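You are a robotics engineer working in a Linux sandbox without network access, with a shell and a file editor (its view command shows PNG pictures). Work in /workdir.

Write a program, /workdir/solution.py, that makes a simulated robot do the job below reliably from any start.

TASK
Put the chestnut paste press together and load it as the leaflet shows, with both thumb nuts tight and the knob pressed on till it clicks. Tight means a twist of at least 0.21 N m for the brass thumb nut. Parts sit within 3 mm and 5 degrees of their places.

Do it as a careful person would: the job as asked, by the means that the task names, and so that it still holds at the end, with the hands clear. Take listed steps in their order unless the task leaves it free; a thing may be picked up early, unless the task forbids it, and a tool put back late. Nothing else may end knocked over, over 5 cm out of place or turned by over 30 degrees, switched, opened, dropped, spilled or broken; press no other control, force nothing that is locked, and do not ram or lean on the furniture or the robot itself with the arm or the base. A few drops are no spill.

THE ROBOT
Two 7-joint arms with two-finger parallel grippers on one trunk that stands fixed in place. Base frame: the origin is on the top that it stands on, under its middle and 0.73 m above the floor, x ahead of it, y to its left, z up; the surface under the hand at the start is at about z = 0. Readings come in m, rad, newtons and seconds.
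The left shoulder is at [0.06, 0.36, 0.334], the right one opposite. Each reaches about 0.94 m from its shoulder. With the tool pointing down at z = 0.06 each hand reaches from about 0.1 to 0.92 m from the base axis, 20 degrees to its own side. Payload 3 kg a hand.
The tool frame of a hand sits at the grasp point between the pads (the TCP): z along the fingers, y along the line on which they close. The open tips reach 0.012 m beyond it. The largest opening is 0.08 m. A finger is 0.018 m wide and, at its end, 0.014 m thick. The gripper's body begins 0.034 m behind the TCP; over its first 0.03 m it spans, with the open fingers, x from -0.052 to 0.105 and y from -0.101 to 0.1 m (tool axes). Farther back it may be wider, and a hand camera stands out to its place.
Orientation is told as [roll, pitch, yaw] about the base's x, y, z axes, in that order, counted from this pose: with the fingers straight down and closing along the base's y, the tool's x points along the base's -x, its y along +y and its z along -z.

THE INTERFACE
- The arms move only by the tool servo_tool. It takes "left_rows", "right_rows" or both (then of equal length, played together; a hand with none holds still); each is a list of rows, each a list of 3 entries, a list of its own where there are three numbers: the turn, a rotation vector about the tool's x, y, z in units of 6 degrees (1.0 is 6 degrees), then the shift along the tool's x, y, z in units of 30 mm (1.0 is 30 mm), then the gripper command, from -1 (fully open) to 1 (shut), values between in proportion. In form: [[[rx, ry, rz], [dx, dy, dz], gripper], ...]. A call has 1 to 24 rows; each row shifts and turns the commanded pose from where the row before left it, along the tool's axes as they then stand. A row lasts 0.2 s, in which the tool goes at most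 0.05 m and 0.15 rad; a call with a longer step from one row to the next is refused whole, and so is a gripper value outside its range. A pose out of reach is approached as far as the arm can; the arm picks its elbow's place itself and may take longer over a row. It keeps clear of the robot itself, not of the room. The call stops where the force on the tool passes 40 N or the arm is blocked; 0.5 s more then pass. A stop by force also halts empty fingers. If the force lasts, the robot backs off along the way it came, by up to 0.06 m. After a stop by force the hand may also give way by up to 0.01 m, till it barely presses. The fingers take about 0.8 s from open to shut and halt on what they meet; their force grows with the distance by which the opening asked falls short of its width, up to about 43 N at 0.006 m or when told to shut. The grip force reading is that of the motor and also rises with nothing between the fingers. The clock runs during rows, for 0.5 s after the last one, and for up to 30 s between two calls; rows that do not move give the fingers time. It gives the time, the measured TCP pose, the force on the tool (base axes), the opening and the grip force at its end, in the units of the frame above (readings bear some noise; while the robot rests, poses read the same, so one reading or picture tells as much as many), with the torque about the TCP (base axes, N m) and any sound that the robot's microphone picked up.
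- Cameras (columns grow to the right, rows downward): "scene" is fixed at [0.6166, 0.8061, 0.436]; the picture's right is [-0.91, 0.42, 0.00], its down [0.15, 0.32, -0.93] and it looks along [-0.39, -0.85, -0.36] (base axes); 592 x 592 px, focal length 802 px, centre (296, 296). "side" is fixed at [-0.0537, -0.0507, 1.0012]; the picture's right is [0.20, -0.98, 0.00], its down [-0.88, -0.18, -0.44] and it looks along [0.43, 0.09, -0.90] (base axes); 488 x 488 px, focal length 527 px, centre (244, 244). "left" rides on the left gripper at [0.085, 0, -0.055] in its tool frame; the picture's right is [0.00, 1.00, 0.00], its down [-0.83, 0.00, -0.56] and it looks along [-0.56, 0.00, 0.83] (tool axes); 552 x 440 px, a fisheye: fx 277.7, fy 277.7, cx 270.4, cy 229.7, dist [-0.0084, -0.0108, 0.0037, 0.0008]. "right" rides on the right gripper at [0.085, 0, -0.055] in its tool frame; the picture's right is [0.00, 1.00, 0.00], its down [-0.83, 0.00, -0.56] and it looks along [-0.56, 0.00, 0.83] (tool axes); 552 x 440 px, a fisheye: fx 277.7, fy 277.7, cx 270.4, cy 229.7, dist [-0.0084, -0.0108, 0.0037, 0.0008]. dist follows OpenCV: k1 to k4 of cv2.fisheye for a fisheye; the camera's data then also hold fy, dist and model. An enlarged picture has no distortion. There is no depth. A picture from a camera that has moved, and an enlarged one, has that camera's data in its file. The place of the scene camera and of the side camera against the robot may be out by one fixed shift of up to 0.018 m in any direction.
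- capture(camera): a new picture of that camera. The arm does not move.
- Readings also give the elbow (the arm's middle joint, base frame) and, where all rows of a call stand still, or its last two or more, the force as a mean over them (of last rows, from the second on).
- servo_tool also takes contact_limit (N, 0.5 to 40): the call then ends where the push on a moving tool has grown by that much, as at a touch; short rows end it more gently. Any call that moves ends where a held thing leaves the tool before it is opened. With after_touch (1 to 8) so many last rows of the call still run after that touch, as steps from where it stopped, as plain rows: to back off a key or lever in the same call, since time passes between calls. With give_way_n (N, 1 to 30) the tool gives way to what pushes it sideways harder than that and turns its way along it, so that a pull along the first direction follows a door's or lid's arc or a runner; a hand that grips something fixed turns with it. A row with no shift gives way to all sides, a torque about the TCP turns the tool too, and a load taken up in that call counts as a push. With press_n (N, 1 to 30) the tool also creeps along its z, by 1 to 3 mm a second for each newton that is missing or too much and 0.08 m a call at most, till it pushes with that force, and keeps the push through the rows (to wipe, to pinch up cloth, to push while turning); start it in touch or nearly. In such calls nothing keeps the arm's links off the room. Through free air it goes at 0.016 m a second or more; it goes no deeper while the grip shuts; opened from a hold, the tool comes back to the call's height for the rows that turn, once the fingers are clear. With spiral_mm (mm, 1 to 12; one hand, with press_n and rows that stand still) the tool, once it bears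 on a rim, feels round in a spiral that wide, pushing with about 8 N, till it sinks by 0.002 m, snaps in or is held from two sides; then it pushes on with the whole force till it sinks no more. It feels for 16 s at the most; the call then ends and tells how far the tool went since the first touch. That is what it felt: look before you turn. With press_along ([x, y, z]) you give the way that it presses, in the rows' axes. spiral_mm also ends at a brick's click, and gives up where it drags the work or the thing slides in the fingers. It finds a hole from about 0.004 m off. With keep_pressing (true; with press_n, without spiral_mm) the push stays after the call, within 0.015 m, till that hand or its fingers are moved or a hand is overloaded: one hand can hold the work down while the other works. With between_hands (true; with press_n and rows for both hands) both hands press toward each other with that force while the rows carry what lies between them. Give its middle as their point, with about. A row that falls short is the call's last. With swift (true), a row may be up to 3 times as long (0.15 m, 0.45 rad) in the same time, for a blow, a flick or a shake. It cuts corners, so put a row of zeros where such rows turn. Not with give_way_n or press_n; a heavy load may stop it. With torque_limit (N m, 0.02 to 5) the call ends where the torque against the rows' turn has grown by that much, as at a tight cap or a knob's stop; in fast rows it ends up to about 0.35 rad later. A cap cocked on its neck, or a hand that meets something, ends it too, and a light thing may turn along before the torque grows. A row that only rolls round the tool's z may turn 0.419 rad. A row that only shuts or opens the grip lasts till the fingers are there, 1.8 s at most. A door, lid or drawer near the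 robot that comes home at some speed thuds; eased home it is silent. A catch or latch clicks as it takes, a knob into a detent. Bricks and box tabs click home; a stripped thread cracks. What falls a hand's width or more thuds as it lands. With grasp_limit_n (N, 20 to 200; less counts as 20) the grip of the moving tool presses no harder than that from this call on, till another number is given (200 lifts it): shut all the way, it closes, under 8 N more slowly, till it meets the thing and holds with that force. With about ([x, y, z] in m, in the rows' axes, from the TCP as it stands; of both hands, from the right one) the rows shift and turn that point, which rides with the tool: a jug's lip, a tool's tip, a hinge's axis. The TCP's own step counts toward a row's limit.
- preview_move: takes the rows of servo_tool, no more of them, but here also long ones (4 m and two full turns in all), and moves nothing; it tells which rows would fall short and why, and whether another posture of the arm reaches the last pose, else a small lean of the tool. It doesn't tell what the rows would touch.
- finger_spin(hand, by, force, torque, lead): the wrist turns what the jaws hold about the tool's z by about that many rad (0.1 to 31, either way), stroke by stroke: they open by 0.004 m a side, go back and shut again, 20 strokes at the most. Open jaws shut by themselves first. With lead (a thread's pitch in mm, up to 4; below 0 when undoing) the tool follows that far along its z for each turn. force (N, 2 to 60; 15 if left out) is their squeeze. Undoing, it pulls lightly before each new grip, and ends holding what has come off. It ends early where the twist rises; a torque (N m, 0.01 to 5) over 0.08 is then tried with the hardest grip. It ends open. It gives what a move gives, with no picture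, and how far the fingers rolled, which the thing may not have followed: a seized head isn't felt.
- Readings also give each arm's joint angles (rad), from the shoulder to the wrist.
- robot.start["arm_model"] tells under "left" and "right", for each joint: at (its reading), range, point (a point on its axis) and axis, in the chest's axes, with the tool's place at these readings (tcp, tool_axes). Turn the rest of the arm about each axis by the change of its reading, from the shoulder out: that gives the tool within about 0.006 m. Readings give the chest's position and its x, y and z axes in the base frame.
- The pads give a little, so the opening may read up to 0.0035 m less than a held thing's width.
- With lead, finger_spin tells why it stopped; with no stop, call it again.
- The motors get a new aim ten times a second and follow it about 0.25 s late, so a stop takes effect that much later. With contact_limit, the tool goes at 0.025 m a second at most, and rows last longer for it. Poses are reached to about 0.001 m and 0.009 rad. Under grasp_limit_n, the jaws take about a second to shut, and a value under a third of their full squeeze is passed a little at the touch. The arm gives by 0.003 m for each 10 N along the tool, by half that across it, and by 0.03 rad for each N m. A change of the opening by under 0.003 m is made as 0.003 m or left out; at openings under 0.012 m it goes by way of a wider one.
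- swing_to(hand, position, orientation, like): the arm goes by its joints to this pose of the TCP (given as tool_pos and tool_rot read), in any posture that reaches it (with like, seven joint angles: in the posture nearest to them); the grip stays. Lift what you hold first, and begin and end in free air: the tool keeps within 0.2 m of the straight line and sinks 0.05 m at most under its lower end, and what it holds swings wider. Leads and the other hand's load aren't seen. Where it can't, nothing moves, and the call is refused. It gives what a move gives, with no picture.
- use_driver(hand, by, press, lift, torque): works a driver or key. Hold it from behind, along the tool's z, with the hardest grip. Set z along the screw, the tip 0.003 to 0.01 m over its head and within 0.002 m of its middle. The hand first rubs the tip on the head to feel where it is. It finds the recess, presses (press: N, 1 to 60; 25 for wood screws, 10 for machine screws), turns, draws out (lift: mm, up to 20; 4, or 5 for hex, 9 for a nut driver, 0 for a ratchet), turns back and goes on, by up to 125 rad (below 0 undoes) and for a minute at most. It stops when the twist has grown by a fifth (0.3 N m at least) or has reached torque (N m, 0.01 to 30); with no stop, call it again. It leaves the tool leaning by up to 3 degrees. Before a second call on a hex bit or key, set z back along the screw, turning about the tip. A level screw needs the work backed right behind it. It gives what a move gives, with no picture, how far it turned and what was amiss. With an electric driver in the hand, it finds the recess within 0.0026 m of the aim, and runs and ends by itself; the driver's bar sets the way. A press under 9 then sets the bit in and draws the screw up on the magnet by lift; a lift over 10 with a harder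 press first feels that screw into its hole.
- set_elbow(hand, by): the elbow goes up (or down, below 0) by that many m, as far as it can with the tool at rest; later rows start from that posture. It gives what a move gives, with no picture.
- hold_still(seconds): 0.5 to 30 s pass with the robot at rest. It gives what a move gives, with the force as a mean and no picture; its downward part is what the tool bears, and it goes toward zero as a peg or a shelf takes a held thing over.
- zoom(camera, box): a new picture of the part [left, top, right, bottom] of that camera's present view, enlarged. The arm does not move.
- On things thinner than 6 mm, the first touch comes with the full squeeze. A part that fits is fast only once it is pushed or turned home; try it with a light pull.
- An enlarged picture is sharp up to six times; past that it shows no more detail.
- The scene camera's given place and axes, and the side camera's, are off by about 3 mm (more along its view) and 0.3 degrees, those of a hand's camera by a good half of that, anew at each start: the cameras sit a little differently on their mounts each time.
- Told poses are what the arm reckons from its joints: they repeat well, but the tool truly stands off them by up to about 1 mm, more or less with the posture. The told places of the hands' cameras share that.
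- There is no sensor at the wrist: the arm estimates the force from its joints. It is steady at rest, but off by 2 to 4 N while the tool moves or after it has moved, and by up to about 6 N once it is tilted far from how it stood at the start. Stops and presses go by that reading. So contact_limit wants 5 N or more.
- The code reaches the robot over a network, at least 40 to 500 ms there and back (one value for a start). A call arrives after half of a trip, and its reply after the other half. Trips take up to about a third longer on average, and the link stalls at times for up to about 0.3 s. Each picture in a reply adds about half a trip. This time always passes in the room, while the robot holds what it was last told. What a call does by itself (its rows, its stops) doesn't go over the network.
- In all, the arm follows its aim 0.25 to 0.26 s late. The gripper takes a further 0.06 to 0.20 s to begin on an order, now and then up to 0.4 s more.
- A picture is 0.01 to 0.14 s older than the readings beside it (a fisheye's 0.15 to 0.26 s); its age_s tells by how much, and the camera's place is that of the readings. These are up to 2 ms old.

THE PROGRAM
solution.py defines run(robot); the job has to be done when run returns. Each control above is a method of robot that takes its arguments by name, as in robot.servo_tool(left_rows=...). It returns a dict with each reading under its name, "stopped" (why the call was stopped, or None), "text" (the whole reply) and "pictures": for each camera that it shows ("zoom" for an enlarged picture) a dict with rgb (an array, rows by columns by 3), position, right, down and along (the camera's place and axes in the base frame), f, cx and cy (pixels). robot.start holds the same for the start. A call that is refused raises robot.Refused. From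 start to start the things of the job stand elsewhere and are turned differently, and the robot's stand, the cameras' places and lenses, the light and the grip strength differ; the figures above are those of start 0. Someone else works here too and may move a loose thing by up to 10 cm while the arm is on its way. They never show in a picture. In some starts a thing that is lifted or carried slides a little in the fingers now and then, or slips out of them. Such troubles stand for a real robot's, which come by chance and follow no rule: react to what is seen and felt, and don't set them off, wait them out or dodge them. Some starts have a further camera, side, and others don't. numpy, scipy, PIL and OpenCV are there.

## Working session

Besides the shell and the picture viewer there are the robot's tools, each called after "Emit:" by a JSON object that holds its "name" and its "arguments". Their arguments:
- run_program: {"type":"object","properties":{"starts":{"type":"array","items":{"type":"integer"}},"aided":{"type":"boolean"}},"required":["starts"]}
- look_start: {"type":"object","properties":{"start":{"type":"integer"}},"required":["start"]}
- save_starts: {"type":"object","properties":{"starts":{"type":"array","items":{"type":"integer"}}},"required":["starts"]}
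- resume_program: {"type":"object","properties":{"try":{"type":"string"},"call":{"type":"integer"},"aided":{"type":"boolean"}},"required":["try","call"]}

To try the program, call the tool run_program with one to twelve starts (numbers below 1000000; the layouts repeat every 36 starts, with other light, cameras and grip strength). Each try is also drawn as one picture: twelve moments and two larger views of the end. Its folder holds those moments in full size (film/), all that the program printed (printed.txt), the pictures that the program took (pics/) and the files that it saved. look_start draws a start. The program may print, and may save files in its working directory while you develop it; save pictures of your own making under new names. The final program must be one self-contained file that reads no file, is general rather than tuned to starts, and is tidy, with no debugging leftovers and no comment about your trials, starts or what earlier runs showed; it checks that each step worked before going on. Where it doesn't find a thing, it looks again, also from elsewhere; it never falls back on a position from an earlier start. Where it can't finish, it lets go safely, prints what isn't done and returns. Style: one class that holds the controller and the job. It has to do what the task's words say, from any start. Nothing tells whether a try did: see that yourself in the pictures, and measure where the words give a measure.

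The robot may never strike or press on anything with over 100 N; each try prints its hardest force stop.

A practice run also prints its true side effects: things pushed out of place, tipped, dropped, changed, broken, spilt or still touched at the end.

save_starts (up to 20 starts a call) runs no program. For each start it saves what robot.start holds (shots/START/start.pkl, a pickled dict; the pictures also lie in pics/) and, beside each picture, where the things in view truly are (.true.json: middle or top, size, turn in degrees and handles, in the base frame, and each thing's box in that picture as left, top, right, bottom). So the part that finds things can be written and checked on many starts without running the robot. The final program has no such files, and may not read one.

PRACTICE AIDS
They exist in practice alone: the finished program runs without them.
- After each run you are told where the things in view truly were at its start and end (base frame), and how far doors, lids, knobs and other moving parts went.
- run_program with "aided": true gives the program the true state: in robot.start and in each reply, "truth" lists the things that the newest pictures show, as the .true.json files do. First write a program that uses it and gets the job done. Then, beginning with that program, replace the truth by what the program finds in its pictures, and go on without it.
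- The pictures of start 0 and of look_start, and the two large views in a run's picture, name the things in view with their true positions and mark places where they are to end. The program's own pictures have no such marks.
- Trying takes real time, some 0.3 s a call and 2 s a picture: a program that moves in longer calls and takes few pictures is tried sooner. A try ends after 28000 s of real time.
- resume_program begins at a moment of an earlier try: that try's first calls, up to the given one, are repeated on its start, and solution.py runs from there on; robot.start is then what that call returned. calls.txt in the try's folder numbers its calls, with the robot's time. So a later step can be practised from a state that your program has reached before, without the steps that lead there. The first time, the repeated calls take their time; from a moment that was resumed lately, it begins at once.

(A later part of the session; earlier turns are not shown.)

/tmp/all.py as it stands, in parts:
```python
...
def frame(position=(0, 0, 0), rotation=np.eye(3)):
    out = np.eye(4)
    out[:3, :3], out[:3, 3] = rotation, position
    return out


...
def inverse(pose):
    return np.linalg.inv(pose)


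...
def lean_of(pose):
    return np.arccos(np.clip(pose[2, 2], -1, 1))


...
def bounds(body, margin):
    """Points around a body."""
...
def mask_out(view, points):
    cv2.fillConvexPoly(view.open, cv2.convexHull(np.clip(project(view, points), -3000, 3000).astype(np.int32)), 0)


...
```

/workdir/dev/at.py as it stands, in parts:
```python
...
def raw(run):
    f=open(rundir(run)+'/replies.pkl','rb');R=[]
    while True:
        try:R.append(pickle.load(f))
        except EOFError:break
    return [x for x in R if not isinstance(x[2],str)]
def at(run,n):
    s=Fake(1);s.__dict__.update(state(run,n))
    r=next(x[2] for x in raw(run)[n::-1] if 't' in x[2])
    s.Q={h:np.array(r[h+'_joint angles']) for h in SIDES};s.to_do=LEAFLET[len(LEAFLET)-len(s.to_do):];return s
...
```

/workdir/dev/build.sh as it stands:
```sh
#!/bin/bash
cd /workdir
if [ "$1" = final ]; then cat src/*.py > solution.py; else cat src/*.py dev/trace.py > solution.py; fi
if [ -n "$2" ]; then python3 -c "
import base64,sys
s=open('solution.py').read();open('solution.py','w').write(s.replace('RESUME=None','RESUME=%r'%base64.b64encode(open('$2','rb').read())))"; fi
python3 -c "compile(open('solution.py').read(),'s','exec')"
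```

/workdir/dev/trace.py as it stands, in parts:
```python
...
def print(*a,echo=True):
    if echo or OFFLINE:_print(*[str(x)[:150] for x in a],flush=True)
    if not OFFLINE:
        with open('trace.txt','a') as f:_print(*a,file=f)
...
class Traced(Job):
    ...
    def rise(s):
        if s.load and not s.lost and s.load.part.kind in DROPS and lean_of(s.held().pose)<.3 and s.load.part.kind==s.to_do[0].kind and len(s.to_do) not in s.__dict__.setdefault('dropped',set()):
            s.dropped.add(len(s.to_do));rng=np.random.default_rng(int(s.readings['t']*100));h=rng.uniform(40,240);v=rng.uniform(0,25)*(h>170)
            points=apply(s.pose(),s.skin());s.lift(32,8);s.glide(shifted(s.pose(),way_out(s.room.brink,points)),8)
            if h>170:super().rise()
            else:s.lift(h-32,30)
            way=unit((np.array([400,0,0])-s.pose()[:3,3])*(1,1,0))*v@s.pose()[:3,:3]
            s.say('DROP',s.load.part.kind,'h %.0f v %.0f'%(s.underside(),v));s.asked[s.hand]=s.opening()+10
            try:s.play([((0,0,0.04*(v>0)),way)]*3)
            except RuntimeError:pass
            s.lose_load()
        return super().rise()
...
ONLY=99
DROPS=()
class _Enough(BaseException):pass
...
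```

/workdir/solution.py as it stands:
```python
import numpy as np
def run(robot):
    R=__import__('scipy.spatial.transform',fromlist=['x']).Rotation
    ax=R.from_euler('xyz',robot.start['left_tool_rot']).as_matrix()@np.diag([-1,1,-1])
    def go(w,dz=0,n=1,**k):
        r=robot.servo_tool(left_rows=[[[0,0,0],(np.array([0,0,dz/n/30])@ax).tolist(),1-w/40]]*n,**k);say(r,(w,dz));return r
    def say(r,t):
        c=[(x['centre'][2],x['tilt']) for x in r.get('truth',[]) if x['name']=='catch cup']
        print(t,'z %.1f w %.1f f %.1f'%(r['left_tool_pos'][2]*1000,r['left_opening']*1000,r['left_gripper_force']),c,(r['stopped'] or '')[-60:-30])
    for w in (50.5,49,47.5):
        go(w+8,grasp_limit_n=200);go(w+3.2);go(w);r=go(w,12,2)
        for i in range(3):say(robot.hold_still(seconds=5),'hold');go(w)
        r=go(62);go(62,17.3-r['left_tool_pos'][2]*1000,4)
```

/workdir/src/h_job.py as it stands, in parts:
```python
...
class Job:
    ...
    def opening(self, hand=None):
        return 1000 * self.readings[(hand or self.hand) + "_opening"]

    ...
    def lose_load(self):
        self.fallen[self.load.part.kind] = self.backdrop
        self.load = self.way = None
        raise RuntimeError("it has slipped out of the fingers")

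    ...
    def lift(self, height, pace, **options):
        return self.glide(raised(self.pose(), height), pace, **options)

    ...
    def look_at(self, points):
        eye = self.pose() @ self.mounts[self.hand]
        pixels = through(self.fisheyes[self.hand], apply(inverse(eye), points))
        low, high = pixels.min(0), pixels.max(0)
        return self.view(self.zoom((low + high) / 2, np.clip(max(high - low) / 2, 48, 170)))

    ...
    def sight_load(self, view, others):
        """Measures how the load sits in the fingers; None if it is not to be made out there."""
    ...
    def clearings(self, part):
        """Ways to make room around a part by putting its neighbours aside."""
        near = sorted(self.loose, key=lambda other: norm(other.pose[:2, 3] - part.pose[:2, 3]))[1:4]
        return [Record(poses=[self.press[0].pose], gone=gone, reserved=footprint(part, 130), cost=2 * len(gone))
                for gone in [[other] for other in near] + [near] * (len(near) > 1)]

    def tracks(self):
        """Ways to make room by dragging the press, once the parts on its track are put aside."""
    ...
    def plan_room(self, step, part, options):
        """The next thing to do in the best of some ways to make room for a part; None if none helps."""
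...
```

Emit:
{"name": "resume_program", "arguments": {"try": "050_start46", "call": 91, "aided": true}}

```text
start 46: the program ran to its end; ended at 261 s after 36 calls; force stops 0; side effects: none; picture: runs/051_start46/film.png
truly, at the start (base frame, m): press base middle [0.298, 0.2, 0.089], turned -81.0 degrees; catch cup middle [0.414, -0.233, 0.01], turned -99.0 degrees; barrel shelf middle [0.263, 0.389, 0.019], turned -13.0 degrees; perforated die middle [0.171, 0.108, 0.015], turned -124.0 degrees; red seal ring middle [0.26, 0.023, 0.004], turned 96.0 degrees; clear barrel middle [0.154, -0.01, 0.025], turned 28.0 degrees; chestnut paste roll middle [0.489, -0.17, 0.018], turned 172.0 degrees; piston middle [0.41, -0.084, 0.043], turned -118.0 degrees; long sleeve middle [0.416, 0.459, 0.053], turned -75.0 degrees; long sleeve middle [0.43, 0.405, 0.053], turned -75.0 degrees; top bar middle [0.282, 0.473, 0.02], turned -13.0 degrees; guide bush middle [0.08, -0.047, 0.009], turned 150.0 degrees; brass thumb nut middle [0.142, -0.191, 0.007], turned 104.0 degrees; brass thumb nut middle [0.264, -0.143, 0.007], turned 37.0 degrees; round knob middle [0.594, -0.059, 0.013], turned -48.0 degrees; peg block middle [0.423, 0.432, 0.015], turned -75.0 degrees
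truly, at the end (base frame, m): press base middle [0.298, 0.2, 0.089], turned -81.0 degrees; catch cup middle [0.469, -0.273, 0.01], turned -163.0 degrees; barrel shelf middle [0.263, 0.389, 0.019], turned -13.0 degrees; perforated die middle [0.171, 0.108, 0.015], turned -124.0 degrees; red seal ring middle [0.26, 0.023, 0.004], turned 96.0 degrees; clear barrel middle [0.154, -0.01, 0.025], turned 28.0 degrees; chestnut paste roll middle [0.489, -0.17, 0.018], turned 172.0 degrees; piston middle [0.41, -0.084, 0.043], turned -118.0 degrees; long sleeve middle [0.416, 0.459, 0.053], turned -75.0 degrees; long sleeve middle [0.43, 0.405, 0.053], turned -75.0 degrees; top bar middle [0.282, 0.473, 0.02], turned -13.0 degrees; guide bush middle [0.08, -0.047, 0.009], turned 150.0 degrees; brass thumb nut middle [0.142, -0.191, 0.007], turned 104.0 degrees; brass thumb nut middle [0.264, -0.143, 0.007], turned 37.0 degrees; round knob middle [0.594, -0.059, 0.013], turned -48.0 degrees; spiked wheel middle [0.331, -0.34, 0.008], turned -57.0 degrees
truly, parts that move: window sash turns from 0 (shut) to 80 (open) degrees: 0 at the start, 0 to 0 on the way, 0 at the end
(58.5, 0) z 17.3 w 58.0 f 0.0 [(0.01, 180)] 
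(53.7, 0) z 17.2 w 54.0 f 0.1 [(0.01, 180)] 
(50.5, 0) z 20.4 w 48.7 f 11.8 [(0.01, 180)] ng left the tool; the commande
(50.5, 12) z 30.9 w 50.8 f 0.1 [] 
hold z 30.8 w 50.8 f 0.0 [] 
(50.5, 0) z 30.8 w 50.8 f 0.1 [] 
hold z 30.8 w 50.8 f 0.0 [] 
(50.5, 0) z 30.8 w 50.8 f 0.1 [] 
hold z 30.8 w 50.8 f 0.0 [] 
(50.5, 0) z 30.8 w 50.8 f 0.0 [] 
(62, 0) z 31.8 w 61.8 f 0.2 [] 
(62, -14.5) z 16.8 w 61.8 f 0.0 [] 
(57, 0) z 16.9 w 56.8 f 0.1 [] 
(52.2, 0) z 16.9 w 52.0 f 0.2 [(0.01, 180)] 
(49, 0) z 17.8 w 50.2 f 17.2 [(0.01, 180)] 
(49, 12) z 29.4 w 43.2 f 11.4 [(0.01, 180)] ng left the tool; the commande
hold z 29.4 w 49.4 f 0.1 [] 
(49, 0) z 29.4 w 49.4 f 0.1 [] 
hold z 29.4 w 49.4 f 0.1 [] 
(49, 0) z 29.4 w 49.4 f 0.1 [] 
hold z 29.4 w 49.4 f 0.0 [] 
(49, 0) z 29.4 w 49.4 f 0.1 [] 
(62, 0) z 29.3 w 62.5 f 0.0 [] 
(62, -12.0) z 17.4 w 62.5 f 0.1 [] 
(55.5, 0) z 17.4 w 55.4 f 0.1 [] 
(50.7, 0) z 18.7 w 49.3 f 23.1 [(0.01, 180)] 
(47.5, 0) z 18.7 w 49.4 f 18.1 [(0.01, 180)] 
(47.5, 12) z 28.2 w 44.9 f 3.5 [(0.011, 179)] ng left the tool; the commande
hold z 28.3 w 44.8 f 4.2 [(0.011, 179)] 
(47.5, 0) z 28.3 w 44.8 f 4.4 [(0.011, 179)] 
hold z 28.3 w 44.8 f 4.4 [(0.011, 179)] 
(47.5, 0) z 28.3 w 44.8 f 4.5 [(0.011, 179)] 
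hold z 28.3 w 44.8 f 4.5 [(0.011, 179)] 
(47.5, 0) z 28.3 w 44.8 f 4.1 [(0.011, 178)] 
(62, 0) z 28.3 w 61.8 f 0.0 [(0.01, 180)] 
(62, -10.999999999999996) z 17.0 w 61.8 f 0.0 [(0.01, 180)]
```

```bash
cd /workdir && for s in 44 46; do sed -n '/DROP cup/,/===== shelf/p' runs/050_start$s/trace.txt | grep -B1 -A1 "grip<take" | grep -v "^--" | sed -E 's/ +/ /g; s/ F .*\] / /; s/; the comm.*//' | cut -c1-90 | paste - - - ; done;  sed -n '/^#4[3-4][0-9] /p' runs/050_start46/trace.txt | sed -E 's/ +/ /g' | cut -c1-150 | head -14
```

```text
#97 183s . r take [ 2.8 149.8 15.3] w=65.8 	#98 186s . r grip<take [ 2.3 150.2 17.1] w=50.1 	#99 187s . r rise [ 2.3 148.7 42.9] w=20.3 STOP the held thing left the tool
#146 285s . r take [ 5. 144. 15.5] w=64.5 	#147 287s . r grip<take [ 4.9 144.4 15.9] w=50.8 	#148 288s . r rise [ 4.8 144.8 45.6] w=22.1 STOP the held thing left the tool
#221 441s . r take [ 5.3 143. 14.6] w=66.0 	#222 442s . r grip<take [ 5. 142.9 15.6] w=51.0 	#223 444s . r rise [ 5.5 142.4 47.8] w=20.6 STOP the held thing left the tool
#295 592s . r take [ 10.5 143.1 15.3] w=66.5 	#296 593s . r grip<take [ 10.2 143.7 17.7] w=49.8 	#297 595s . r rise [ 11. 143.2 48.8] w=24.6 STOP the held thing left the tool
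#369 748s . r take [ 11.3 139. 14.5] w=65.1 	#370 749s . r grip<take [ 11. 138.7 15.7] w=51.2 	#371 751s . r rise [ 12. 138.2 56.9] w=16.8 STOP the held thing left the tool
#443 901s . r take [ 22.1 143.7 14.8] w=65.0 	#444 902s . r grip<take [ 22.3 144. 16.1] w=50.7 	#445 904s . r rise [ 22.5 144.5 50.4] w=11.2 STOP the held thing left the tool
#515 1048s . r take [ 20.4 142.8 14.5] w=64.6 STOP the force on the tool changed by as muc	#516 1050s . r grip<take [ 20.4 142.7 14.4] w=51.6 	#517 1053s . r rise [ 19.3 142.7 281.6] u=288.4 w=51.6 
#600 1215s . r take [ 540.3 -295.6 19.6] w=65.5 	#601 1216s . r grip<take [ 540.7 -295.7 19.7] w=52.4 	#602 1220s . r rise<fit_in [ 532.4 -296.5 287.3] u=267.6 w=52.4 
#91 178s . l take [ 468. -271. 17.3] w=65.0 	#92 180s . l grip<take [ 468.4 -271.4 19.7] w=49.0 	#93 182s . l rise [ 468.6 -270.8 49.8] w=21.6 STOP the held thing left the tool
#138 280s . l take [ 463.1 -271.5 17.7] w=64.7 	#139 282s . l grip<take [ 463.5 -272.1 19.3] w=49.1 	#140 284s . l rise [ 463.4 -272. 47.4] w=28.4 STOP the held thing left the tool
#210 436s . l take [ 464.6 -273.5 17.6] w=66.1 	#211 438s . l grip<take [ 464.8 -273.8 20.3] w=48.7 	#212 439s . l rise [ 464.3 -272.5 49.9] w=24.0 STOP the held thing left the tool
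#283 594s . l take [ 462.5 -274.6 17. ] w=65.6 	#284 596s . l grip<take [ 462.5 -275.4 20.2] w=48.7 	#285 597s . l rise [ 462.9 -275.1 38.1] w=24.7 STOP the force on the tool passed its limit
#356 751s . l take [ 452. -287. 16.1] w=66.5 	#357 753s . l grip<take [ 452.2 -287.6 19.2] w=48.8 	#358 754s . l rise [ 451.7 -286.7 38. ] w=42.2 STOP the held thing left the tool
#429 909s . l take [ 444.6 -290.2 17. ] w=66.0 	#430 911s . l grip<take [ 443.9 -291.3 21.2] w=46.3 	#431 914s . l rise [ 444.8 -291.3 284.6] w=42.1 
#505 1074s . r take [ 410.7 -505.7 19.6] w=66.6 	#506 1076s . r grip<take [ 410.7 -505.7 19.7] w=52.9 	#507 1079s . r rise<fit_in [ 410.4 -504.3 288.1] u=268.4 w=52.9 
#430 911s . l grip<take [ 443.9 -291.3 21.2] w=46.3 F [0.3 1.3 6.6] 
#431 914s . l rise [ 444.8 -291.3 284.6] w=42.1 F [1.9 0.7 0.2] 
#432 915s . l grip<free_hand [ 444.6 -290.8 284.9] w=50.2 F [1.7 0.7 0.9] HEARD thud
#433 917s . r swing_straight<swing [ 91.9 -809.1 747.1] w=80.0 F [-1.7 0.3 0. ] 
#434 918s . l grip<survey [ 444.6 -290.9 284.8] w=80.0 F [1.8 0.7 0.9] 
#435 921s . l swing_straight<swing [555.4 151.1 362.1] w=80.0 F [ 0.3 -0.4 -1.2] 
#436 923s . l swing_straight<swing [418.2 520.7 366.7] w=80.0 F [-0.8 -2.4 -0.8] 
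#437 924s . l survey<advance [418.6 520.4 366.6] w=80.0 F [-1. -2.4 -1. ] 
#440 927s . l swing_straight<swing [508.6 182.3 366.6] w=80.0 F [-1. -2.3 -1.6] 
#441 929s . l survey<advance [508.6 180.7 366.6] w=80.0 F [-0.9 -1.6 -1.6] 
#444 932s . l swing_straight<swing [278.8 140.9 366.7] w=80.0 F [-1.3 -1.4 -1.9] 
#445 933s . l survey<advance [278.4 140.8 366.5] w=80.0 F [-1. -1.7 -1.5] 
#448 936s . l swing_straight<swing [465.7 518.3 601.8] w=80.0 F [-0.3 -1.5 -1.9] 
#449 939s . l swing_straight<swing [ 91.1 808.7 747. ] w=80.0 F [ 1.2 -0.8 -1.3] 
```

```bash
cd /workdir && grep -B2 "grip<let_go" runs/050_start47/trace.txt | grep -v "^--" | sed -E 's/ +/ /g; s/; the comm.*//' | cut -c1-110 | grep -B1 -A0 let_go | grep -v "^--" | paste - - | cut -c1-180; grep -h DROP runs/050_start*/trace.txt | cut -d' ' -f4- | paste - - - -; dev/py <<'EOF'
from plantest3 import *
R=raw('050_start47')
for n in list(range(315,319))+[330,350]:
    print(n,[(t['centre'],t['tilt']) for t in R[n][2].get('truth') or [] if t['name']=='barrel shelf'])
EOF
```

```text
#59 120s . l set_down [496.1 -78.8 16.9] u=-0.1 w=8.7 F [-2.5 -1.9 0.7] 	#60 122s . l grip<let_go [496.2 -78.6 15.7] w=19.6 F [-1.7 -0.3 -0.1] 
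#87 196s . r set_down [480.5 89.6 29.8] u=-1.2 w=37.9 F [ 0.9 -0.6 1. ] 	#88 198s . r grip<let_go [480.5 89.6 29.8] w=46.9 F [ 1. -0.9 1.5] 
#237 538s . r lower_to<slide_home [320.9 362.7 37.3] u=17.5 w=52.4 F [-0.9 0.5 2. ] 	#238 539s . r grip<let_go [320.7 362.6 36.6] w=62.4 F [-0.5 0.3 0.7] 
#371 807s . l set_down [499.5 -39.3 14.5] u=-0.5 w=8.7 F [-3.7 2.3 8.2] 	#372 808s . l grip<let_go [499.5 -39.5 14.2] w=19.6 F [-1.5 -1. 2.7] 
#406 871s . r lower_to<slide_home [328.2 341.3 76. ] u=61.4 w=8.5 F [2.4 0. 0.2] 	#407 873s . r grip<let_go [328.3 341.3 76.2] w=19.5 F [2.3 0. 0.9] 
#539 1133s . r lower_to<slide_home [322.3 362.4 91.9] u=61.1 w=37.9 F [-0.1 -0.6 -0.1] 	#540 1134s . r grip<let_go [321.3 363. 91.9] w=46.9 F [ 2. -0.1 0.8] 
#621 1290s . r lower_to<slide_home [332.4 344.2 104.7] u=89.4 w=7.3 F [ 1.5 -1.2 1.6] 	#622 1291s . r grip<let_go [332.4 344.2 104.6] w=15.4 F [ 1.6 -1. 1.1] 
cup h 269 v 24	shelf h 134 v 0	die h 166 v 0	ring h 269 v 12
cup h 111 v 0	shelf h 170 v 0	die h 143 v 0	ring h 268 v 23
cup h 268 v 13	shelf h 168 v 0	die h 268 v 19	ring h 268 v 22
cup h 123 v 0	shelf h 267 v 15	die h 267 v 25	ring h 159 v 0
cup h 270 v 14	shelf h 173 v 0	die h 268 v 8	ring h 138 v 0
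cup h 93 v 0	shelf h 269 v 10	die h 144 v 0	ring h 268 v 6
315 [([0.31, 0.401, 0.203], 179)]
316 [([0.321, 0.364, 0.187], 176)]
317 [([0.306, 0.488, 0.004], 0)]
318 [([0.306, 0.488, 0.004], 0)]
330 [([0.306, 0.488, 0.004], 0)]
350 [([0.306, 0.488, 0.004], 0)]
```

```bash
cd /workdir && dev/py <<'EOF'
from plantest3 import *
import resource
s=at('050_start37',356);p=[p for p in s.loose if p.kind=='ring'][0];t=time.time()
o=s.tracks()+s.clearings(p);print(len(o),resource.getrusage(0).ru_maxrss//1024)
r=s.plan_room(s.to_do[0],p,o);print(r and (r.cost,r.part.kind),time.time()-t,resource.getrusage(0).ru_maxrss//1024)
EOF
grep -h "LOAD paste" runs/04[6-9]*/trace.txt | sed -E 's/.*sup ([0-9.-]+).*/\1/' | sort -n | tr '\n' ' '; cat /sys/fs/cgroup/memory.events /sys/fs/cgroup/memory.peak /sys/fs/cgroup/memory.max 2>/dev/null; dmesg 2>/dev/null | tail -5; ls -la --time-style=full-iso runs/050_start37 | cut -c23-; df -h /workdir | tail -1; python3 -V
```

```text
40 156
(np.float64(8.70704756146975), 'piston') 31.253788471221924 356
0.40 0.42 0.42 0.44 0.46 0.47 0.48 0.48 0.48 0.48 0.48 0.49 0.51 0.52 0.52 0.53 0.53 0.53 0.54 0.54 0.54 0.55 0.55 0.55 0.57 0.57 0.60 0.61 0.61 0.61 0.64 0.67 
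gent    4096 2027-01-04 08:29:03.826981315 +0000 .
gent    4096 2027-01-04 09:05:30.671073552 +0000 ..
gent    7430 1970-01-01 00:00:00.000000000 +0000 calls.txt
gent    4096 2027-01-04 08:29:01.886981233 +0000 film
gent 1148547 1970-01-01 00:00:00.000000000 +0000 film.png
gent    4096 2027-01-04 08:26:27.025684051 +0000 pics
gent     159 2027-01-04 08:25:45.466972948 +0000 printed.txt
gent 1132283 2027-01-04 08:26:27.042974702 +0000 replies.pkl
gent  110028 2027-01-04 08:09:22.772123468 +0000 solution.py
gent   48320 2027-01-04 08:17:19.794951620 +0000 state125.z
gent   48159 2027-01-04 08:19:46.998957828 +0000 state179.z
gent   48041 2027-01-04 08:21:03.182961042 +0000 state216.z
gent   45124 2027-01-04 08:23:51.858968156 +0000 state269.z
gent   45020 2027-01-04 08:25:09.774971443 +0000 state306.z
gent   47595 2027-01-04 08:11:55.142937926 +0000 state35.z
gent   47539 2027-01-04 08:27:37.806977686 +0000 state356.z
gent   48195 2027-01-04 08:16:09.162948640 +0000 state89.z
gent   28794 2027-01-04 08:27:39.394977753 +0000 trace.txt
/dev/vda        252G  6.0G   76G   8% /
Python 3.13.15
```

```bash
cd /workdir && for d in runs/050*; do echo $d $(ls -tr --time-style=+%T -l $d/state* | awk '{print $6}' | sed -n '1p;$p'); done; dev/e <<'EOF'
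sub('H','self.fallen = {}','self.fallen = set()')
sub('H','            self.fallen[step.kind] = self.backdrop\n','            self.fallen.add(step.kind)\n')
sub('H','''        if self.load and self.opening() < self.load.opening - 3:
            self.lose_load()
''','''        if self.load and self.opening() < self.load.opening - 3:
            self.check_load()
            self.load.opening = self.opening()
            raise RuntimeError("it has shifted in the fingers")
''')
sub('H','''    def lose_load(self):
        self.fallen[self.load.part.kind] = self.backdrop
        self.load = self.way = None
        raise RuntimeError("it has slipped out of the fingers")

    def grip_force(self):
        return np.mean([self.robot.hold_still(seconds=0.5)[self.hand + "_gripper_force"] for _ in range(3)])

    def check_load(self):
        if self.load and self.grip_force() < 0.3:
            self.lose_load()
''','''    def grip_force(self):
        forces = []
        for _ in range(3):
            self.readings = self.robot.hold_still(seconds=0.5)
            forces.append(self.readings[self.hand + "_gripper_force"])
        return np.mean(forces)

    def check_load(self):
        """Makes sure that the load is still felt in the fingers, or else seen there."""
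        if self.load and (self.grip_force() < 0.3 or self.opening() < 1.5):
            if self.opening() < 1.5 or self.sight_load().support < 0.35:
                self.fallen.add(self.load.part.kind)
                self.load = self.way = None
                raise RuntimeError("it has slipped out of the fingers")
''')
sub('H','''    def sight_load(self, view, others):
        """Measures how the load sits in the fingers; None if it is not to be made out there."""
        load = self.load
''','''    def sight_load(self, view=None, others=()):
        """Measures how the load sits in the fingers, if it is to be made out there."""
        load, view = self.load, view or self.look_at(bounds(self.held(), 12))
''')
sub('H','''        if seen.support < max(0.2, 0.4 * 0.9 ** self.troubles * (seen.kind == "ring")):
            self.check_load()
            return None
        held = inverse(squeeze) @ seen.pose
        load.grasp = inverse(frame(held[:3, 3], Rotation.from_matrix(held[:3, :3]).as_matrix()))
        return seen
''','''        seen.sure = seen.support > max(0.2, 0.4 * 0.9 ** self.troubles * (seen.kind == "ring"))
        if seen.sure:
            held = inverse(squeeze) @ seen.pose
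            load.grasp = inverse(frame(held[:3, 3], Rotation.from_matrix(held[:3, :3]).as_matrix()))
        return seen
''')
sub('H','''        if not held:
            raise''','''        if not held.sure:
            self.check_load()
            raise''')
sub('H','''        self.sight_load(self.look_at(bounds(self.held(), 12)), [])
        if not self.glide''','''        self.sight_load()
        if not self.glide''')
sub('H','''            self.sight_load(self.look_at(bounds(self.held(), 12)), [])
''','''            self.sight_load()
''')
sub('H','''        for view, part in product(close, self.loose):
            mask_out(view, bounds(part, 12))
            view.fields = {}
        self.backdrop, self.lost = close, False
''','''        if self.fallen.isdisjoint(step.kind for step in self.to_do):
            self.backdrop = close
            for view, part in product(close, self.loose):
                mask_out(view, bounds(part, 12))
        self.lost = False
''')
sub('E','''.astype(np.int32)), 0)


def mask_hand''','''.astype(np.int32)), 0)
    view.fields = {}


def mask_hand''')
sub('H','self.fallen.get(kind, ())','self.backdrop if kind in self.fallen else ()')
sub('H','''        if part.kind == "paste":
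            self.pinch''','''        if part.kind == "cup" and lean_of(part.pose) > UPSIDE_DOWN:
            self.lift(-8, 1, contact_limit=6)  # Only its rim, down on the table, gives a hold.
        if part.kind == "paste":
            self.pinch''')
sub('G','if drop < 30:','if drop < 20:')
sub('T',"|{'backdrop':[],'fallen':{k:[] for k in s.fallen}}","|{'backdrop':[]}")
sub('T',"            s.lose_load()\n","            s.fallen.add(s.to_do[0].kind);s.load=s.way=None;raise RuntimeError('it has slipped out of the fingers')\n")
sub('T',"    def sight_load(s,view,others):\n","    def sight_load(s,view=None,others=()):\n        view=view or s.look_at(bounds(s.held(),12))\n")
sub('T',"s.say('=====',step.kind)","s.say('rss',__import__('resource').getrusage(0).ru_maxrss//1024,'=====',step.kind)")
EOF
grep -n "slackened\|check_load" src/h_job.py; grep -h -A2 "held thing left" runs/049*/trace.txt | sed -E 's/ +/ /g' | cut -c1-100 | grep "^#" | head -20
```

```text
runs/050_start36 08:11:52 08:29:05
runs/050_start37 08:11:55 08:27:37
runs/050_start44 08:12:01 09:02:12
runs/050_start45 08:11:58 08:31:49
runs/050_start46 08:11:52 08:57:01
runs/050_start47 08:11:58 08:41:16
73:        """Tells whether the call ended early: as the grip slackened, or at a touch or a twist that
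79:            self.check_load()
82:        if stopped and "asked" not in stopped and not self.slackened():
86:    def slackened(self):
96:    def check_load(self):
123:        if self.slackened():
124:            self.check_load()
166:                    self.check_load()
184:            self.check_load()
336:            self.check_load()
#153 278s . l rise<fit_in [ 252.6 -422. 237.5] w=0.8 F [-0.1 0.9 1.1] STOP the held thing left the t
#154 279s . l grip<free_hand [ 252.5 -422.1 237.7] w=9.9 F [-0.2 0.7 1.3] 
#205 390s . l rise [ 298.2 -462.3 170.3] w=0.4 F [-0.3 1.6 -0.4] STOP the held thing left the tool; 
#206 391s . l grip<free_hand [ 298.3 -462.6 170.5] w=9.1 F [-0.4 1.9 -0.2] 
#606 1073s . l rise<fit_in [220.8 -51.4 110.2] w=0.0 F [ 1.5 0.9 -0.1] STOP the held thing left the 
#607 1074s . l grip<free_hand [221. -51.5 109.8] w=8.0 F [1.4 0.7 0. ] 
#49 110s . r rise [ 80.1 69.9 176.6] w=34.7 F [ 1.1 -0.7 0.3] STOP the held thing left the tool; the
#50 112s . r grip<free_hand [ 80. 70. 176.3] w=42.6 F [ 1.1 -1.6 0.4] 
#285 572s . r grip<pinch [422. 191.2 36.5] w=29.4 F [0.8 1.7 3.7] STOP the held thing left the tool;
#286 573s . r grip<pinch [422.1 191.1 36.4] w=34.3 F [1.1 1.9 3.7] 
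#290 581s . r rise<fit_in [421.8 191.1 304.3] u=267.9 w=34.3 F [ 2.4 -1.6 0. ] 
#280 465s . r grip<pinch [ 467.9 -138.3 39.8] w=33.2 F [ 1. -0.5 1. ] STOP the held thing left the t
#281 465s . r grip<pinch [ 467.8 -138.3 39.8] w=33.2 F [ 1. -0.4 1. ] 
#285 472s . r rise<fit_in [ 468. -138.6 308.3] u=272.1 w=33.2 F [ 0.4 0.1 -0.4] 
#530 854s . r rise<fit_in [ 575.7 -246.5 147.5] w=0.0 F [-0.2 -0.2 0. ] STOP the held thing left the
#531 854s . r grip<free_hand [ 575.8 -246.5 147.5] w=7.9 F [-0.3 -0.1 0.1] 
#266 498s . r swing_straight<swing [171.3 35.2 204.2] w=0.8 F [-0.4 0. 0.5] STOP the held thing left
#267 499s . r grip<free_hand [170.2 35.5 204.1] w=9.6 F [-0.4 -0.1 1.4] 
#515 930s . l rise<fit_in [396.8 423.9 133.6] w=0.0 F [-1. -0.4 -1. ] STOP the held thing left the t
#516 932s . l grip<free_hand [397.1 423.9 133.3] w=8.0 F [-0.9 -0.3 -0.8] 
```

```bash
cd /workdir && dev/py <<'EOF'
from plantest3 import *
import re
for d in sorted(glob.glob('/workdir/runs/04[4-9]*')):
    run=d.split('/')[-1]
    N=[int(l.split()[0][1:]) for l in open(d+'/trace.txt') if 'grip<pinch' in l]
    if not N:continue
    R=raw(run);o=''
    for n in N:
        if n>=len(R):break
        k,a,r=R[n]
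        if k!='servo_tool':continue
        h=[x for x in a if x.endswith('rows')][0][:-5];w=40*(1-a[h+'_rows'][0][2])
        if w<36:o+=f" {w:.1f}>{r[h+'_opening']*1000:.1f}/{r[h+'_gripper_force']:.1f}{'!' if r['stopped'] else ''}"
    print(run,o[:200])
EOF
```

```text
044_start0  35.2>33.8/2.2! 33.8>33.8/2.0
044_start2  35.2>35.2/0.5 35.2>35.2/1.1
044_start4  35.2>33.8/1.7 33.8>33.8/2.2
044_start5  35.2>35.6/0.0 35.6>35.6/0.4
045_start6  35.2>35.3/0.1! 35.3>35.3/0.9
045_start7  35.2>33.7/2.1 33.7>33.7/1.9
045_start8  35.2>33.7/1.8 33.7>33.7/2.0
045_start9  35.2>34.0/1.8 34.0>34.0/1.6
046_start10  35.2>35.4/1.3 35.4>35.4/0.7
046_start12  35.2>35.7/0.7 35.7>35.7/0.8
046_start14  35.2>33.6/1.7 33.6>33.6/1.7
047_start15  35.2>33.8/2.1 33.8>33.8/2.8
047_start17  35.2>29.1/14.3 35.2>34.9/0.9 34.2>34.1/1.3! 34.1>34.1/1.2 35.2>35.4/0.7 35.4>35.4/1.1
047_start18  35.2>35.0/0.9 35.0>35.0/0.5
047_start19  35.2>35.2/0.0 35.2>35.2/0.9
048_start39  35.2>35.4/0.1 35.4>35.6/1.1 34.2>29.0/12.2! 34.2>34.3/1.5 35.2>35.2/0.2 35.2>35.2/1.0 35.2>35.2/1.0! 35.2>35.2/1.5 35.2>35.4/1.4! 35.4>35.4/0.9
048_start40  35.2>33.9/2.7 33.9>33.9/2.4 35.2>35.1/1.1! 35.1>35.1/0.9
048_start41  35.2>33.7/1.6 33.7>33.7/2.1 35.2>33.7/1.7 33.7>33.7/1.7
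048_start43  35.2>35.0/0.1 35.0>35.4/0.8 35.2>35.4/0.3 35.4>35.4/0.6
049_start15  35.2>33.8/2.3 33.8>33.8/1.9
049_start16  35.2>35.6/0.3 35.6>35.6/0.7 34.2>29.4/1.1! 34.2>34.3/0.5
049_start38  35.2>35.2/0.9 35.2>35.2/0.4 34.2>33.2/2.1! 33.2>33.2/1.4
049_start42  35.2>33.6/1.7 33.6>33.6/2.2
```

```bash
cd /workdir && dev/build.sh && sed -i "s/^DROPS=()/DROPS=('cup','barrel','paste','piston','sleeve','bar','bush','knob')/; s/h=rng.uniform(40,240)/h=rng.uniform(90,280)/" solution.py; rm -rf runs/0[0-3]*/film
```

```text
(no output)
```

Emit:
{"name": "run_program", "arguments": {"starts": [48,49,50,53], "aided": true}}

```text
start 48: the program ran to its end; ended at 4213 s after 1988 calls; force stops 0; side effects: none; picture: runs/052_start48/film.png
truly, at the start (base frame, m): press base middle [0.319, 0.141, 0.089], turned 4.0 degrees; catch cup middle [0.072, 0.188, 0.01], turned -98.0 degrees; barrel shelf middle [0.261, 0.372, 0.019], turned 14.0 degrees; perforated die middle [0.306, -0.073, 0.015], turned 161.0 degrees; red seal ring middle [0.124, 0.006, 0.004], turned -42.0 degrees; clear barrel middle [0.52, -0.139, 0.025], turned -57.0 degrees; chestnut paste roll middle [0.216, 0.253, 0.018], turned -44.0 degrees; piston middle [0.304, -0.149, 0.043], turned -27.0 degrees; long sleeve middle [0.42, 0.415, 0.053], turned -96.0 degrees; long sleeve middle [0.414, 0.359, 0.053], turned -96.0 degrees; top bar middle [0.24, 0.455, 0.02], turned 14.0 degrees; guide bush middle [0.203, -0.042, 0.009], turned 142.0 degrees; brass thumb nut middle [0.331, 0.013, 0.007], turned -82.0 degrees; brass thumb nut middle [0.313, -0.241, 0.007], turned 43.0 degrees; round knob middle [0.151, -0.238, 0.013], turned 30.0 degrees; press leaflet middle [0.583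, 0.154, 0.133], turned -90.0 degrees
truly, at the end (base frame, m): press base middle [0.319, 0.14, 0.089], turned 4.0 degrees; catch cup middle [0.32, 0.14, 0.028], turned -38.0 degrees; barrel shelf middle [0.32, 0.14, 0.066], turned -176.0 degrees; perforated die middle [0.32, 0.14, 0.077], turned -105.0 degrees; red seal ring middle [0.32, 0.14, 0.081], turned -67.0 degrees; clear barrel middle [0.32, 0.14, 0.11], turned 77.0 degrees; chestnut paste roll middle [0.318, 0.14, 0.109], turned -53.0 degrees; piston middle [0.319, 0.14, 0.169], turned -127.0 degrees; long sleeve middle [0.38, 0.145, 0.111], turned -49.0 degrees; long sleeve middle [0.258, 0.136, 0.111], turned -85.0 degrees; top bar middle [0.319, 0.139, 0.157], turned 4.0 degrees; guide bush middle [0.32, 0.139, 0.161], turned -159.0 degrees; brass thumb nut middle [0.257, 0.136, 0.169], turned -119.0 degrees; brass thumb nut middle [0.381, 0.145, 0.169], turned 7.0 degrees; round knob middle [0.417, -0.091, 0.019], turned -4.0 degrees
truly, parts that move: window handle turns from 0 (shut) to 90 (open) degrees: 0 at the start, 0 to 0 on the way, 0 at the end; window sash turns from 0 (shut) to 80 (open) degrees: 0 at the start, 0 to 0 on the way, 0 at the end
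cup: it has slipped out of the fingers
barrel: it has slipped out of the fingers
paste: it has slipped out of the fingers
piston: it has slipped out of the fingers
sleeve: it has slipped out of the fingers
sleeve: it has slipped out of the fingers
bar: it has slipped out of the fingers
bush: it has slipped out of the fingers
knob: it has slipped out of the fingers
knob: the knob is not where it was
knob: the knob is not where it was
knob: the knob is not where it was
knob: it does not sit right in the fingers
knob: the knob is not where it was
knob: the knob is not where it was
knob: it does not sit right in the fingers
knob: the knob is not where it was
knob: the knob is not where it was
Not done: knob

start 49: the program ran to its end; ended at 990 s after 486 calls; force stops 0; side effects: none; picture: runs/052_start49/film.png
truly, at the start (base frame, m): press base middle [0.306, 0.28, 0.089], turned -90.0 degrees; catch cup middle [0.173, 0.17, 0.01], turned -58.0 degrees; barrel shelf middle [0.215, 0.472, 0.019], turned -18.0 degrees; perforated die middle [0.277, 0.057, 0.015], turned 89.0 degrees; red seal ring middle [0.19, 0.314, 0.004], turned -128.0 degrees; clear barrel middle [0.43, 0.221, 0.025], turned 54.0 degrees; chestnut paste roll middle [0.135, 0.009, 0.018], turned -144.0 degrees; piston middle [0.259, -0.135, 0.043], turned -142.0 degrees; long sleeve middle [0.41, 0.392, 0.053], turned -90.0 degrees; long sleeve middle [0.41, 0.336, 0.053], turned -90.0 degrees; top bar middle [0.241, 0.553, 0.02], turned -18.0 degrees; guide bush middle [0.475, -0.003, 0.009], turned -149.0 degrees; brass thumb nut middle [0.342, 0.127, 0.007], turned 104.0 degrees; brass thumb nut middle [0.332, -0.031, 0.007], turned -48.0 degrees; round knob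 middle [0.27, 0.139, 0.013], turned 97.0 degrees; paste board middle [0.406, 0.115, 0.002], turned -90.0 degrees
truly, at the end (base frame, m): press base middle [0.276, 0.196, 0.089], turned -110.0 degrees; catch cup middle [0.276, 0.197, 0.028], turned 160.0 degrees; barrel shelf middle [0.277, 0.197, 0.066], turned -111.0 degrees; perforated die middle [0.278, 0.197, 0.077], turned -12.0 degrees; red seal ring middle [0.19, 0.314, 0.004], turned -128.0 degrees; clear barrel middle [0.43, 0.221, 0.025], turned 54.0 degrees; chestnut paste roll middle [0.135, 0.009, 0.018], turned -144.0 degrees; piston middle [0.259, -0.135, 0.043], turned -142.0 degrees; long sleeve middle [0.41, 0.392, 0.053], turned -90.0 degrees; long sleeve middle [0.41, 0.336, 0.053], turned -90.0 degrees; top bar middle [0.241, 0.553, 0.02], turned -18.0 degrees; guide bush middle [0.475, -0.003, 0.009], turned -149.0 degrees; brass thumb nut middle [0.39, -0.09, 0.007], turned 63.0 degrees; brass thumb nut middle [0.332, -0.031, 0.007], turned -48.0 degrees; round knob middle [0.539, -0.06, 0.013], turned 77.0 degrees
truly, parts that move: window sash turns from 0 (shut) to 80 (open) degrees: 0 at the start, 0 to 0 on the way, 0 at the end
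cup: it has slipped out of the fingers
Not done: ring, barrel, paste, piston, sleeve, sleeve, bar, bush, nut, nut, knob

start 50: the program ran to its end; ended at 4142 s after 1664 calls; force stops 0; side effects: none; picture: runs/052_start50/film.png
truly, at the start (base frame, m): press base middle [0.242, -0.09, 0.089], turned -87.0 degrees; catch cup middle [0.068, -0.088, 0.01], turned -24.0 degrees; barrel shelf middle [0.202, 0.098, 0.019], turned -15.0 degrees; perforated die middle [0.216, -0.271, 0.015], turned -81.0 degrees; red seal ring middle [0.375, 0.039, 0.004], turned -169.0 degrees; clear barrel middle [0.362, -0.097, 0.025], turned 30.0 degrees; chestnut paste roll middle [0.376, -0.18, 0.021], turned -1.0 degrees; piston middle [0.191, -0.358, 0.043], turned 107.0 degrees; long sleeve middle [0.361, 0.331, 0.053], turned -72.0 degrees; long sleeve middle [0.378, 0.278, 0.053], turned -72.0 degrees; top bar middle [0.225, 0.18, 0.02], turned -15.0 degrees; guide bush middle [0.313, -0.354, 0.009], turned 166.0 degrees; brass thumb nut middle [0.052, -0.222, 0.007], turned 89.0 degrees; brass thumb nut middle [0.364, -0.396, 0.007], turned 80.0 degrees; round knob middle [0.447, -0.236, 0.013], turned -166.0 degrees; press leaflet middle [0.53, 0.096, 0.133], turned -93.0 degrees
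truly, at the end (base frame, m): press base middle [0.242, -0.09, 0.089], turned -87.0 degrees; catch cup middle [0.241, -0.09, 0.028], turned 98.0 degrees; barrel shelf middle [0.242, -0.09, 0.066], turned 93.0 degrees; perforated die middle [0.241, -0.09, 0.077], turned 2.0 degrees; red seal ring middle [0.241, -0.089, 0.082], turned 94.0 degrees; clear barrel middle [0.242, -0.089, 0.11], turned 0.0 degrees; chestnut paste roll middle [0.242, -0.09, 0.109], turned 126.0 degrees; piston middle [0.242, -0.089, 0.169], turned -18.0 degrees; long sleeve middle [0.261, 0.318, 0.008], turned 92.0 degrees; long sleeve middle [0.245, -0.153, 0.111], turned -35.0 degrees; top bar middle [0.225, 0.18, 0.02], turned -15.0 degrees; guide bush middle [0.313, -0.354, 0.009], turned 166.0 degrees; brass thumb nut middle [0.052, -0.222, 0.007], turned 89.0 degrees; brass thumb nut middle [0.364, -0.396, 0.007], turned 80.0 degrees; round knob middle [0.447, -0.236, 0.013], turned -166.0 degrees
truly, parts that move: window handle turns from 0 (shut) to 90 (open) degrees: 0 at the start, 0 to 0 on the way, 0 at the end; window sash turns from 0 (shut) to 80 (open) degrees: 0 at the start, 0 to 0 on the way, 0 at the end
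cup: it has slipped out of the fingers
barrel: it has slipped out of the fingers
paste: it has slipped out of the fingers
piston: it has slipped out of the fingers
piston: the arm fell short of its aim
piston: the arm fell short of its aim
sleeve: it has slipped out of the fingers
sleeve: it has slipped out of the fingers
sleeve: the sleeve is not where it was
sleeve: the sleeve is not where it was
sleeve: the hand met something on its way down
sleeve: stopped in row 8 (right hand): the arm was blocked; the commanded pose is now the measured one
sleeve: the sleeve is not where it was
sleeve: it is not to be seen
sleeve: it is not to be seen
sleeve: it is not to be seen
sleeve: it is not to be seen
sleeve: it is not to be seen
sleeve: it is not to be seen
Not done: sleeve, bar, bush, nut, nut, knob

start 53: the program ran to its end; ended at 3696 s after 1736 calls; force stops 0; side effects: none; picture: runs/052_start53/film.png
truly, at the start (base frame, m): press base middle [0.306, -0.02, 0.089], turned -90.0 degrees; catch cup middle [0.451, -0.029, 0.01], turned 10.0 degrees; barrel shelf middle [0.242, 0.167, 0.019], turned 4.0 degrees; perforated die middle [0.064, -0.217, 0.015], turned 128.0 degrees; red seal ring middle [0.423, 0.049, 0.004], turned -177.0 degrees; clear barrel middle [0.575, -0.378, 0.025], turned -104.0 degrees; chestnut paste roll middle [0.09, -0.016, 0.018], turned 161.0 degrees; piston middle [0.175, -0.434, 0.043], turned -164.0 degrees; long sleeve middle [0.436, 0.185, 0.053], turned -84.0 degrees; long sleeve middle [0.443, 0.129, 0.053], turned -84.0 degrees; top bar middle [0.235, 0.252, 0.02], turned 4.0 degrees; guide bush middle [0.17, -0.026, 0.009], turned 61.0 degrees; brass thumb nut middle [0.359, -0.28, 0.007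], turned -42.0 degrees; brass thumb nut middle [0.275, -0.22, 0.007], turned -7.0 degrees; round knob middle [0.391, -0.414, 0.013], turned -121.0 degrees; press leaflet middle [0.602, -0.096, 0.133], turned -90.0 degrees
truly, at the end (base frame, m): press base middle [0.306, -0.02, 0.089], turned -90.0 degrees; catch cup middle [0.307, -0.021, 0.028], turned 127.0 degrees; barrel shelf middle [0.305, -0.019, 0.066], turned 90.0 degrees; perforated die middle [0.306, -0.019, 0.077], turned 19.0 degrees; red seal ring middle [0.305, -0.019, 0.082], turned -115.0 degrees; clear barrel middle [0.306, -0.02, 0.11], turned -37.0 degrees; chestnut paste roll middle [0.306, -0.02, 0.109], turned -86.0 degrees; piston middle [0.306, -0.019, 0.169], turned -76.0 degrees; long sleeve middle [0.306, 0.042, 0.111], turned 2.0 degrees; long sleeve middle [0.306, -0.083, 0.111], turned -71.0 degrees; top bar middle [0.238, 0.241, 0.032], turned -21.0 degrees; guide bush middle [0.17, -0.026, 0.009], turned 61.0 degrees; brass thumb nut middle [0.359, -0.28, 0.007], turned -42.0 degrees; brass thumb nut middle [0.275, -0.22, 0.007], turned -7.0 degrees; round knob middle [0.391, -0.414, 0.013], turned -121.0 degrees
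truly, parts that move: window sash turns from 0 (shut) to 80 (open) degrees: 0 at the start, 0 to 0 on the way, 0 at the end
cup: it has slipped out of the fingers
cup: it has slipped out of the fingers
barrel: it has slipped out of the fingers
paste: it has slipped out of the fingers
paste: the fingers did not close on it
piston: it has slipped out of the fingers
sleeve: it has slipped out of the fingers
sleeve: it has slipped out of the fingers
bar: it has slipped out of the fingers
bar: it is not to be seen
bar: it is not to be seen
bar: it is not to be seen
bar: it is not to be seen
bar: it is not to be seen
bar: it is not to be seen
bar: it is not to be seen
bar: it is not to be seen
bar: it is not to be seen
bar: it is not to be seen
bar: it is not to be seen
Not done: bar, bush, nut, nut, knob
```

```bash
cd /workdir; sed -i 's/\[:700\]/[:1100]/' dev/story.py; python3 dev/story.py 052 | grep -vE "^   [a-z]+ \| [^!]*![^!]*!slip \| #[0-9]+ S \([-0-9,]*\)[^!]*$"; grep -h rss runs/052*/trace.txt | awk '{print $4}' | sort -n | tail -1; sed -n '/===== ring/,$p' runs/052_start49/trace.txt | grep -E "PLAN|HOVER" | sed -E 's/ +/ /g' | cut -c1-150 | head -12
```

```text
== 052_start48
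   piston | 3.1 l0 | !#411 h 268 v 24 | !slip | #443 S (281,-135,L103):0.54 | 6.9 l48 R | #500 S (361,-61):0.68 | 1.6 r0
   sleeve | 8.9 l0 | 6.9 r12 | !#545 h 268 v 14 | !slip | #577 S (421,413):0.72 (415,345):0.55 | 8.4 l0 | 7.3 r12 | 5.9 l0 | !#630 h 164 v 0 | !slip | #661 S (423,412):0.73 | 5.9 l0
   bush | 4.1 l0 | !#808 h 269 v 18 | !slip | #838 S (87,-174,L178):0.73 | 32.0 r51 R | #890 S (410,-155,L63):0.72 | 2.4 l14 R | #970 S (360,-62):0.92 | 3.5 r0
   knob | 5.8 l0 | hover | 14.4 l12 | hover | 23.4 r48 R | !#1282 h 119 v 0 | !slip | #1313 S (294,-306,L178):0.72 | 28.2 l31 R | !gone | #1383 S (294,-306,L179):0.62 | 32.1 l25 R | #1466 S (364,-58):0.59 | 2.9 r0 | !gone | #1536 S (363,-71,L97):0.49 | 10.9 l12 R | !gone | #1602 S (364,-58):0.33 | 4.2 r0 | !it does not sit right in the fingers | #1693 S (368,-60):0.62 | 4.9 l0 | !gone | #1760 S (368,-60):0.33 | 5.4 r0 | !gone | #1826 S (368,-60):0.35 | 6.2 r0 | !it does not sit right in the fingers | #1913 S (418,-94):0.69 | 3.6 l0 | !gone | #1979 S (414,-80,L96):0.41 | 8.4 l32 R | !gone | !Not done: knob
== 052_start49
   ring | inf | #259 S (191,315):0.92 | inf | ROOM knob cpu 182 | inf | #316 S (191,315):0.93 | inf | ROOM nut cpu 135 | inf | #396 S (191,314):0.90 | inf | ROOM drag left [305.9 217.9 96.1] [-0.9 0.3 -0.3] by [-55.6 -83.1 0. ] to [265.5 194.8] 77 | #466 S (191,314):0.90 | 11.5 r12 | hover | 35.9 r12 | hover | 60.9 r12 | hover | 85.9 r12 | hover | 110.9 r12 | hover | 135.9 r12 | hover | 160.9 r12 | hover | 185.9 r12 | hover | 210.9 r12 | hover | 235.9 r12 | hover | 260.9 r12 | hover | 285.9 r12 | hover | 310.9 r12 | hover | 335.9 r12 | hover | !Not done: ring, barrel, paste, piston, sleeve, sleeve, bar, bush, nut,
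== 052_start50
   piston | 17.8 l30 R | !#410 h 268 v 14 | !slip | #443 S (203,-297,L103):0.52 | 58.6 l9 R | #503 S (349,-257,L100):0.52 | 8.9 l24 R | hover | 11.7 l32 R | !the arm fell short of its aim | #584 S (349,-257,L99):0.53 | 18.3 l32 R | !the arm fell short of its aim | #655 S (349,-256,L99):0.53 | 19.0 l36 R | #740 S (459,-345):0.70 | 3.8 r0
   sleeve | 8.4 l0 | 6.2 l0 | !#791 h 110 v 0 | !slip | #823 S (361,332):0.73 (378,279):0.62 | 8.4 l0 | 6.3 l0 | 5.6 r0 | !#876 h 268 v 20 | !slip | #936 S (302,319,L89):0.37 | 2.7 r13 R | !gone | #1002 S (302,320,L88):0.39 | 9.5 r15 R | !gone | #1068 S (302,319,L89):0.37 | 7.2 l37 R | !the hand met something on its way down | #1139 S (302,320,L89):0.38 | 9.6 r27 R | !stopped in row 8 (right hand): the arm was blocked; the commanded pose | #1233 S (302,314,L89):0.30 | 8.5 r38 R | !gone | #1303 S  | !it is not to be seen | #1372 S  | !it is not to be seen | #1440 S  | !it is not to be seen | #1509 S  | !it is not to be seen | #1579 S  | !it is not to be seen | #1649 S  | !it is not to be seen | !Not done: sleeve, bar, bush, nut, nut, knob
== 052_start53
   cup | 4.6 r0 | !#49 h 269 v 10 | !slip | #79 S (406,-81,L178):0.68 | 24.2 l12 R | !slip | #125 S (401,-74,L178):0.64 | 22.4 l14 R | #210 S (367,326):0.63 | 5.0 r0
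   paste | 20.4 l36 R | !#492 h 137 v 0 | !slip | #524 S (92,-14):0.82 | 20.3 l35 R | !the fingers did not close on it | #605 S (89,-99):0.87 | 5.6 l2
   piston | 23.3 r48 R | !#665 h 270 v 1 | !slip | #724 S (22,-666,L103):0.82 | 6.0 r48 R | hover | #783 S (449,330):0.68 | 1.9 l0
   sleeve | 4.3 l0 | 4.2 l0 | !#827 h 133 v 0 | !slip | #858 S (434,186):0.73 (442,130):0.58 | 4.7 r0 | 4.1 r0 | !#903 h 268 v 1 | !slip | #933 S (435,190):0.75 | 4.7 l0
   bar | 3.4 r0 | !#985 h 269 v 24 | !slip | #1045 S  | !it is not to be seen | #1113 S  | !it is not to be seen | #1181 S  | !it is not to be seen | #1246 S  | !it is not to be seen | #1317 S  | !it is not to be seen | #1382 S  | !it is not to be seen | #1450 S  | !it is not to be seen | #1517 S  | !it is not to be seen | #1588 S  | !it is not to be seen | #1655 S  | !it is not to be seen | #1723 S  | !it is not to be seen | !Not done: bar, bush, nut, nut, knob
693
#228 406s PLAN ring cost inf cpu 1
#259 447s PLAN ring cost inf cpu 1
#259 447s PLAN ROOM knob cpu 182
#286 528s PLAN ring cost inf cpu 1
#316 566s PLAN ring cost inf cpu 1
#316 566s PLAN ROOM nut cpu 135
#339 631s PLAN ring cost inf cpu 1
#396 730s PLAN ring cost inf cpu 0
#396 730s PLAN ROOM drag left [305.9 217.9 96.1] [-0.9 0.3 -0.3] by [-55.6 -83.1 0. ] to [265.5 194.8] 77 cpu 53
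#466 884s PLAN ring cost 11.5 right tilt 12 pick 5.1 put 3.4 cpu 0
#471 928s HOVER refused r [199.6 335.8 16.1] 5.1 [ 1.3 0.5 0. 1.5 0.2 1.1 -1.5] [ 1.2 0.9 0.1 1.5 0.2 0.7 -1.6]
#471 928s PLAN ring cost 35.9 right tilt 12 pick 30.1 put 3.4 cpu 2
```

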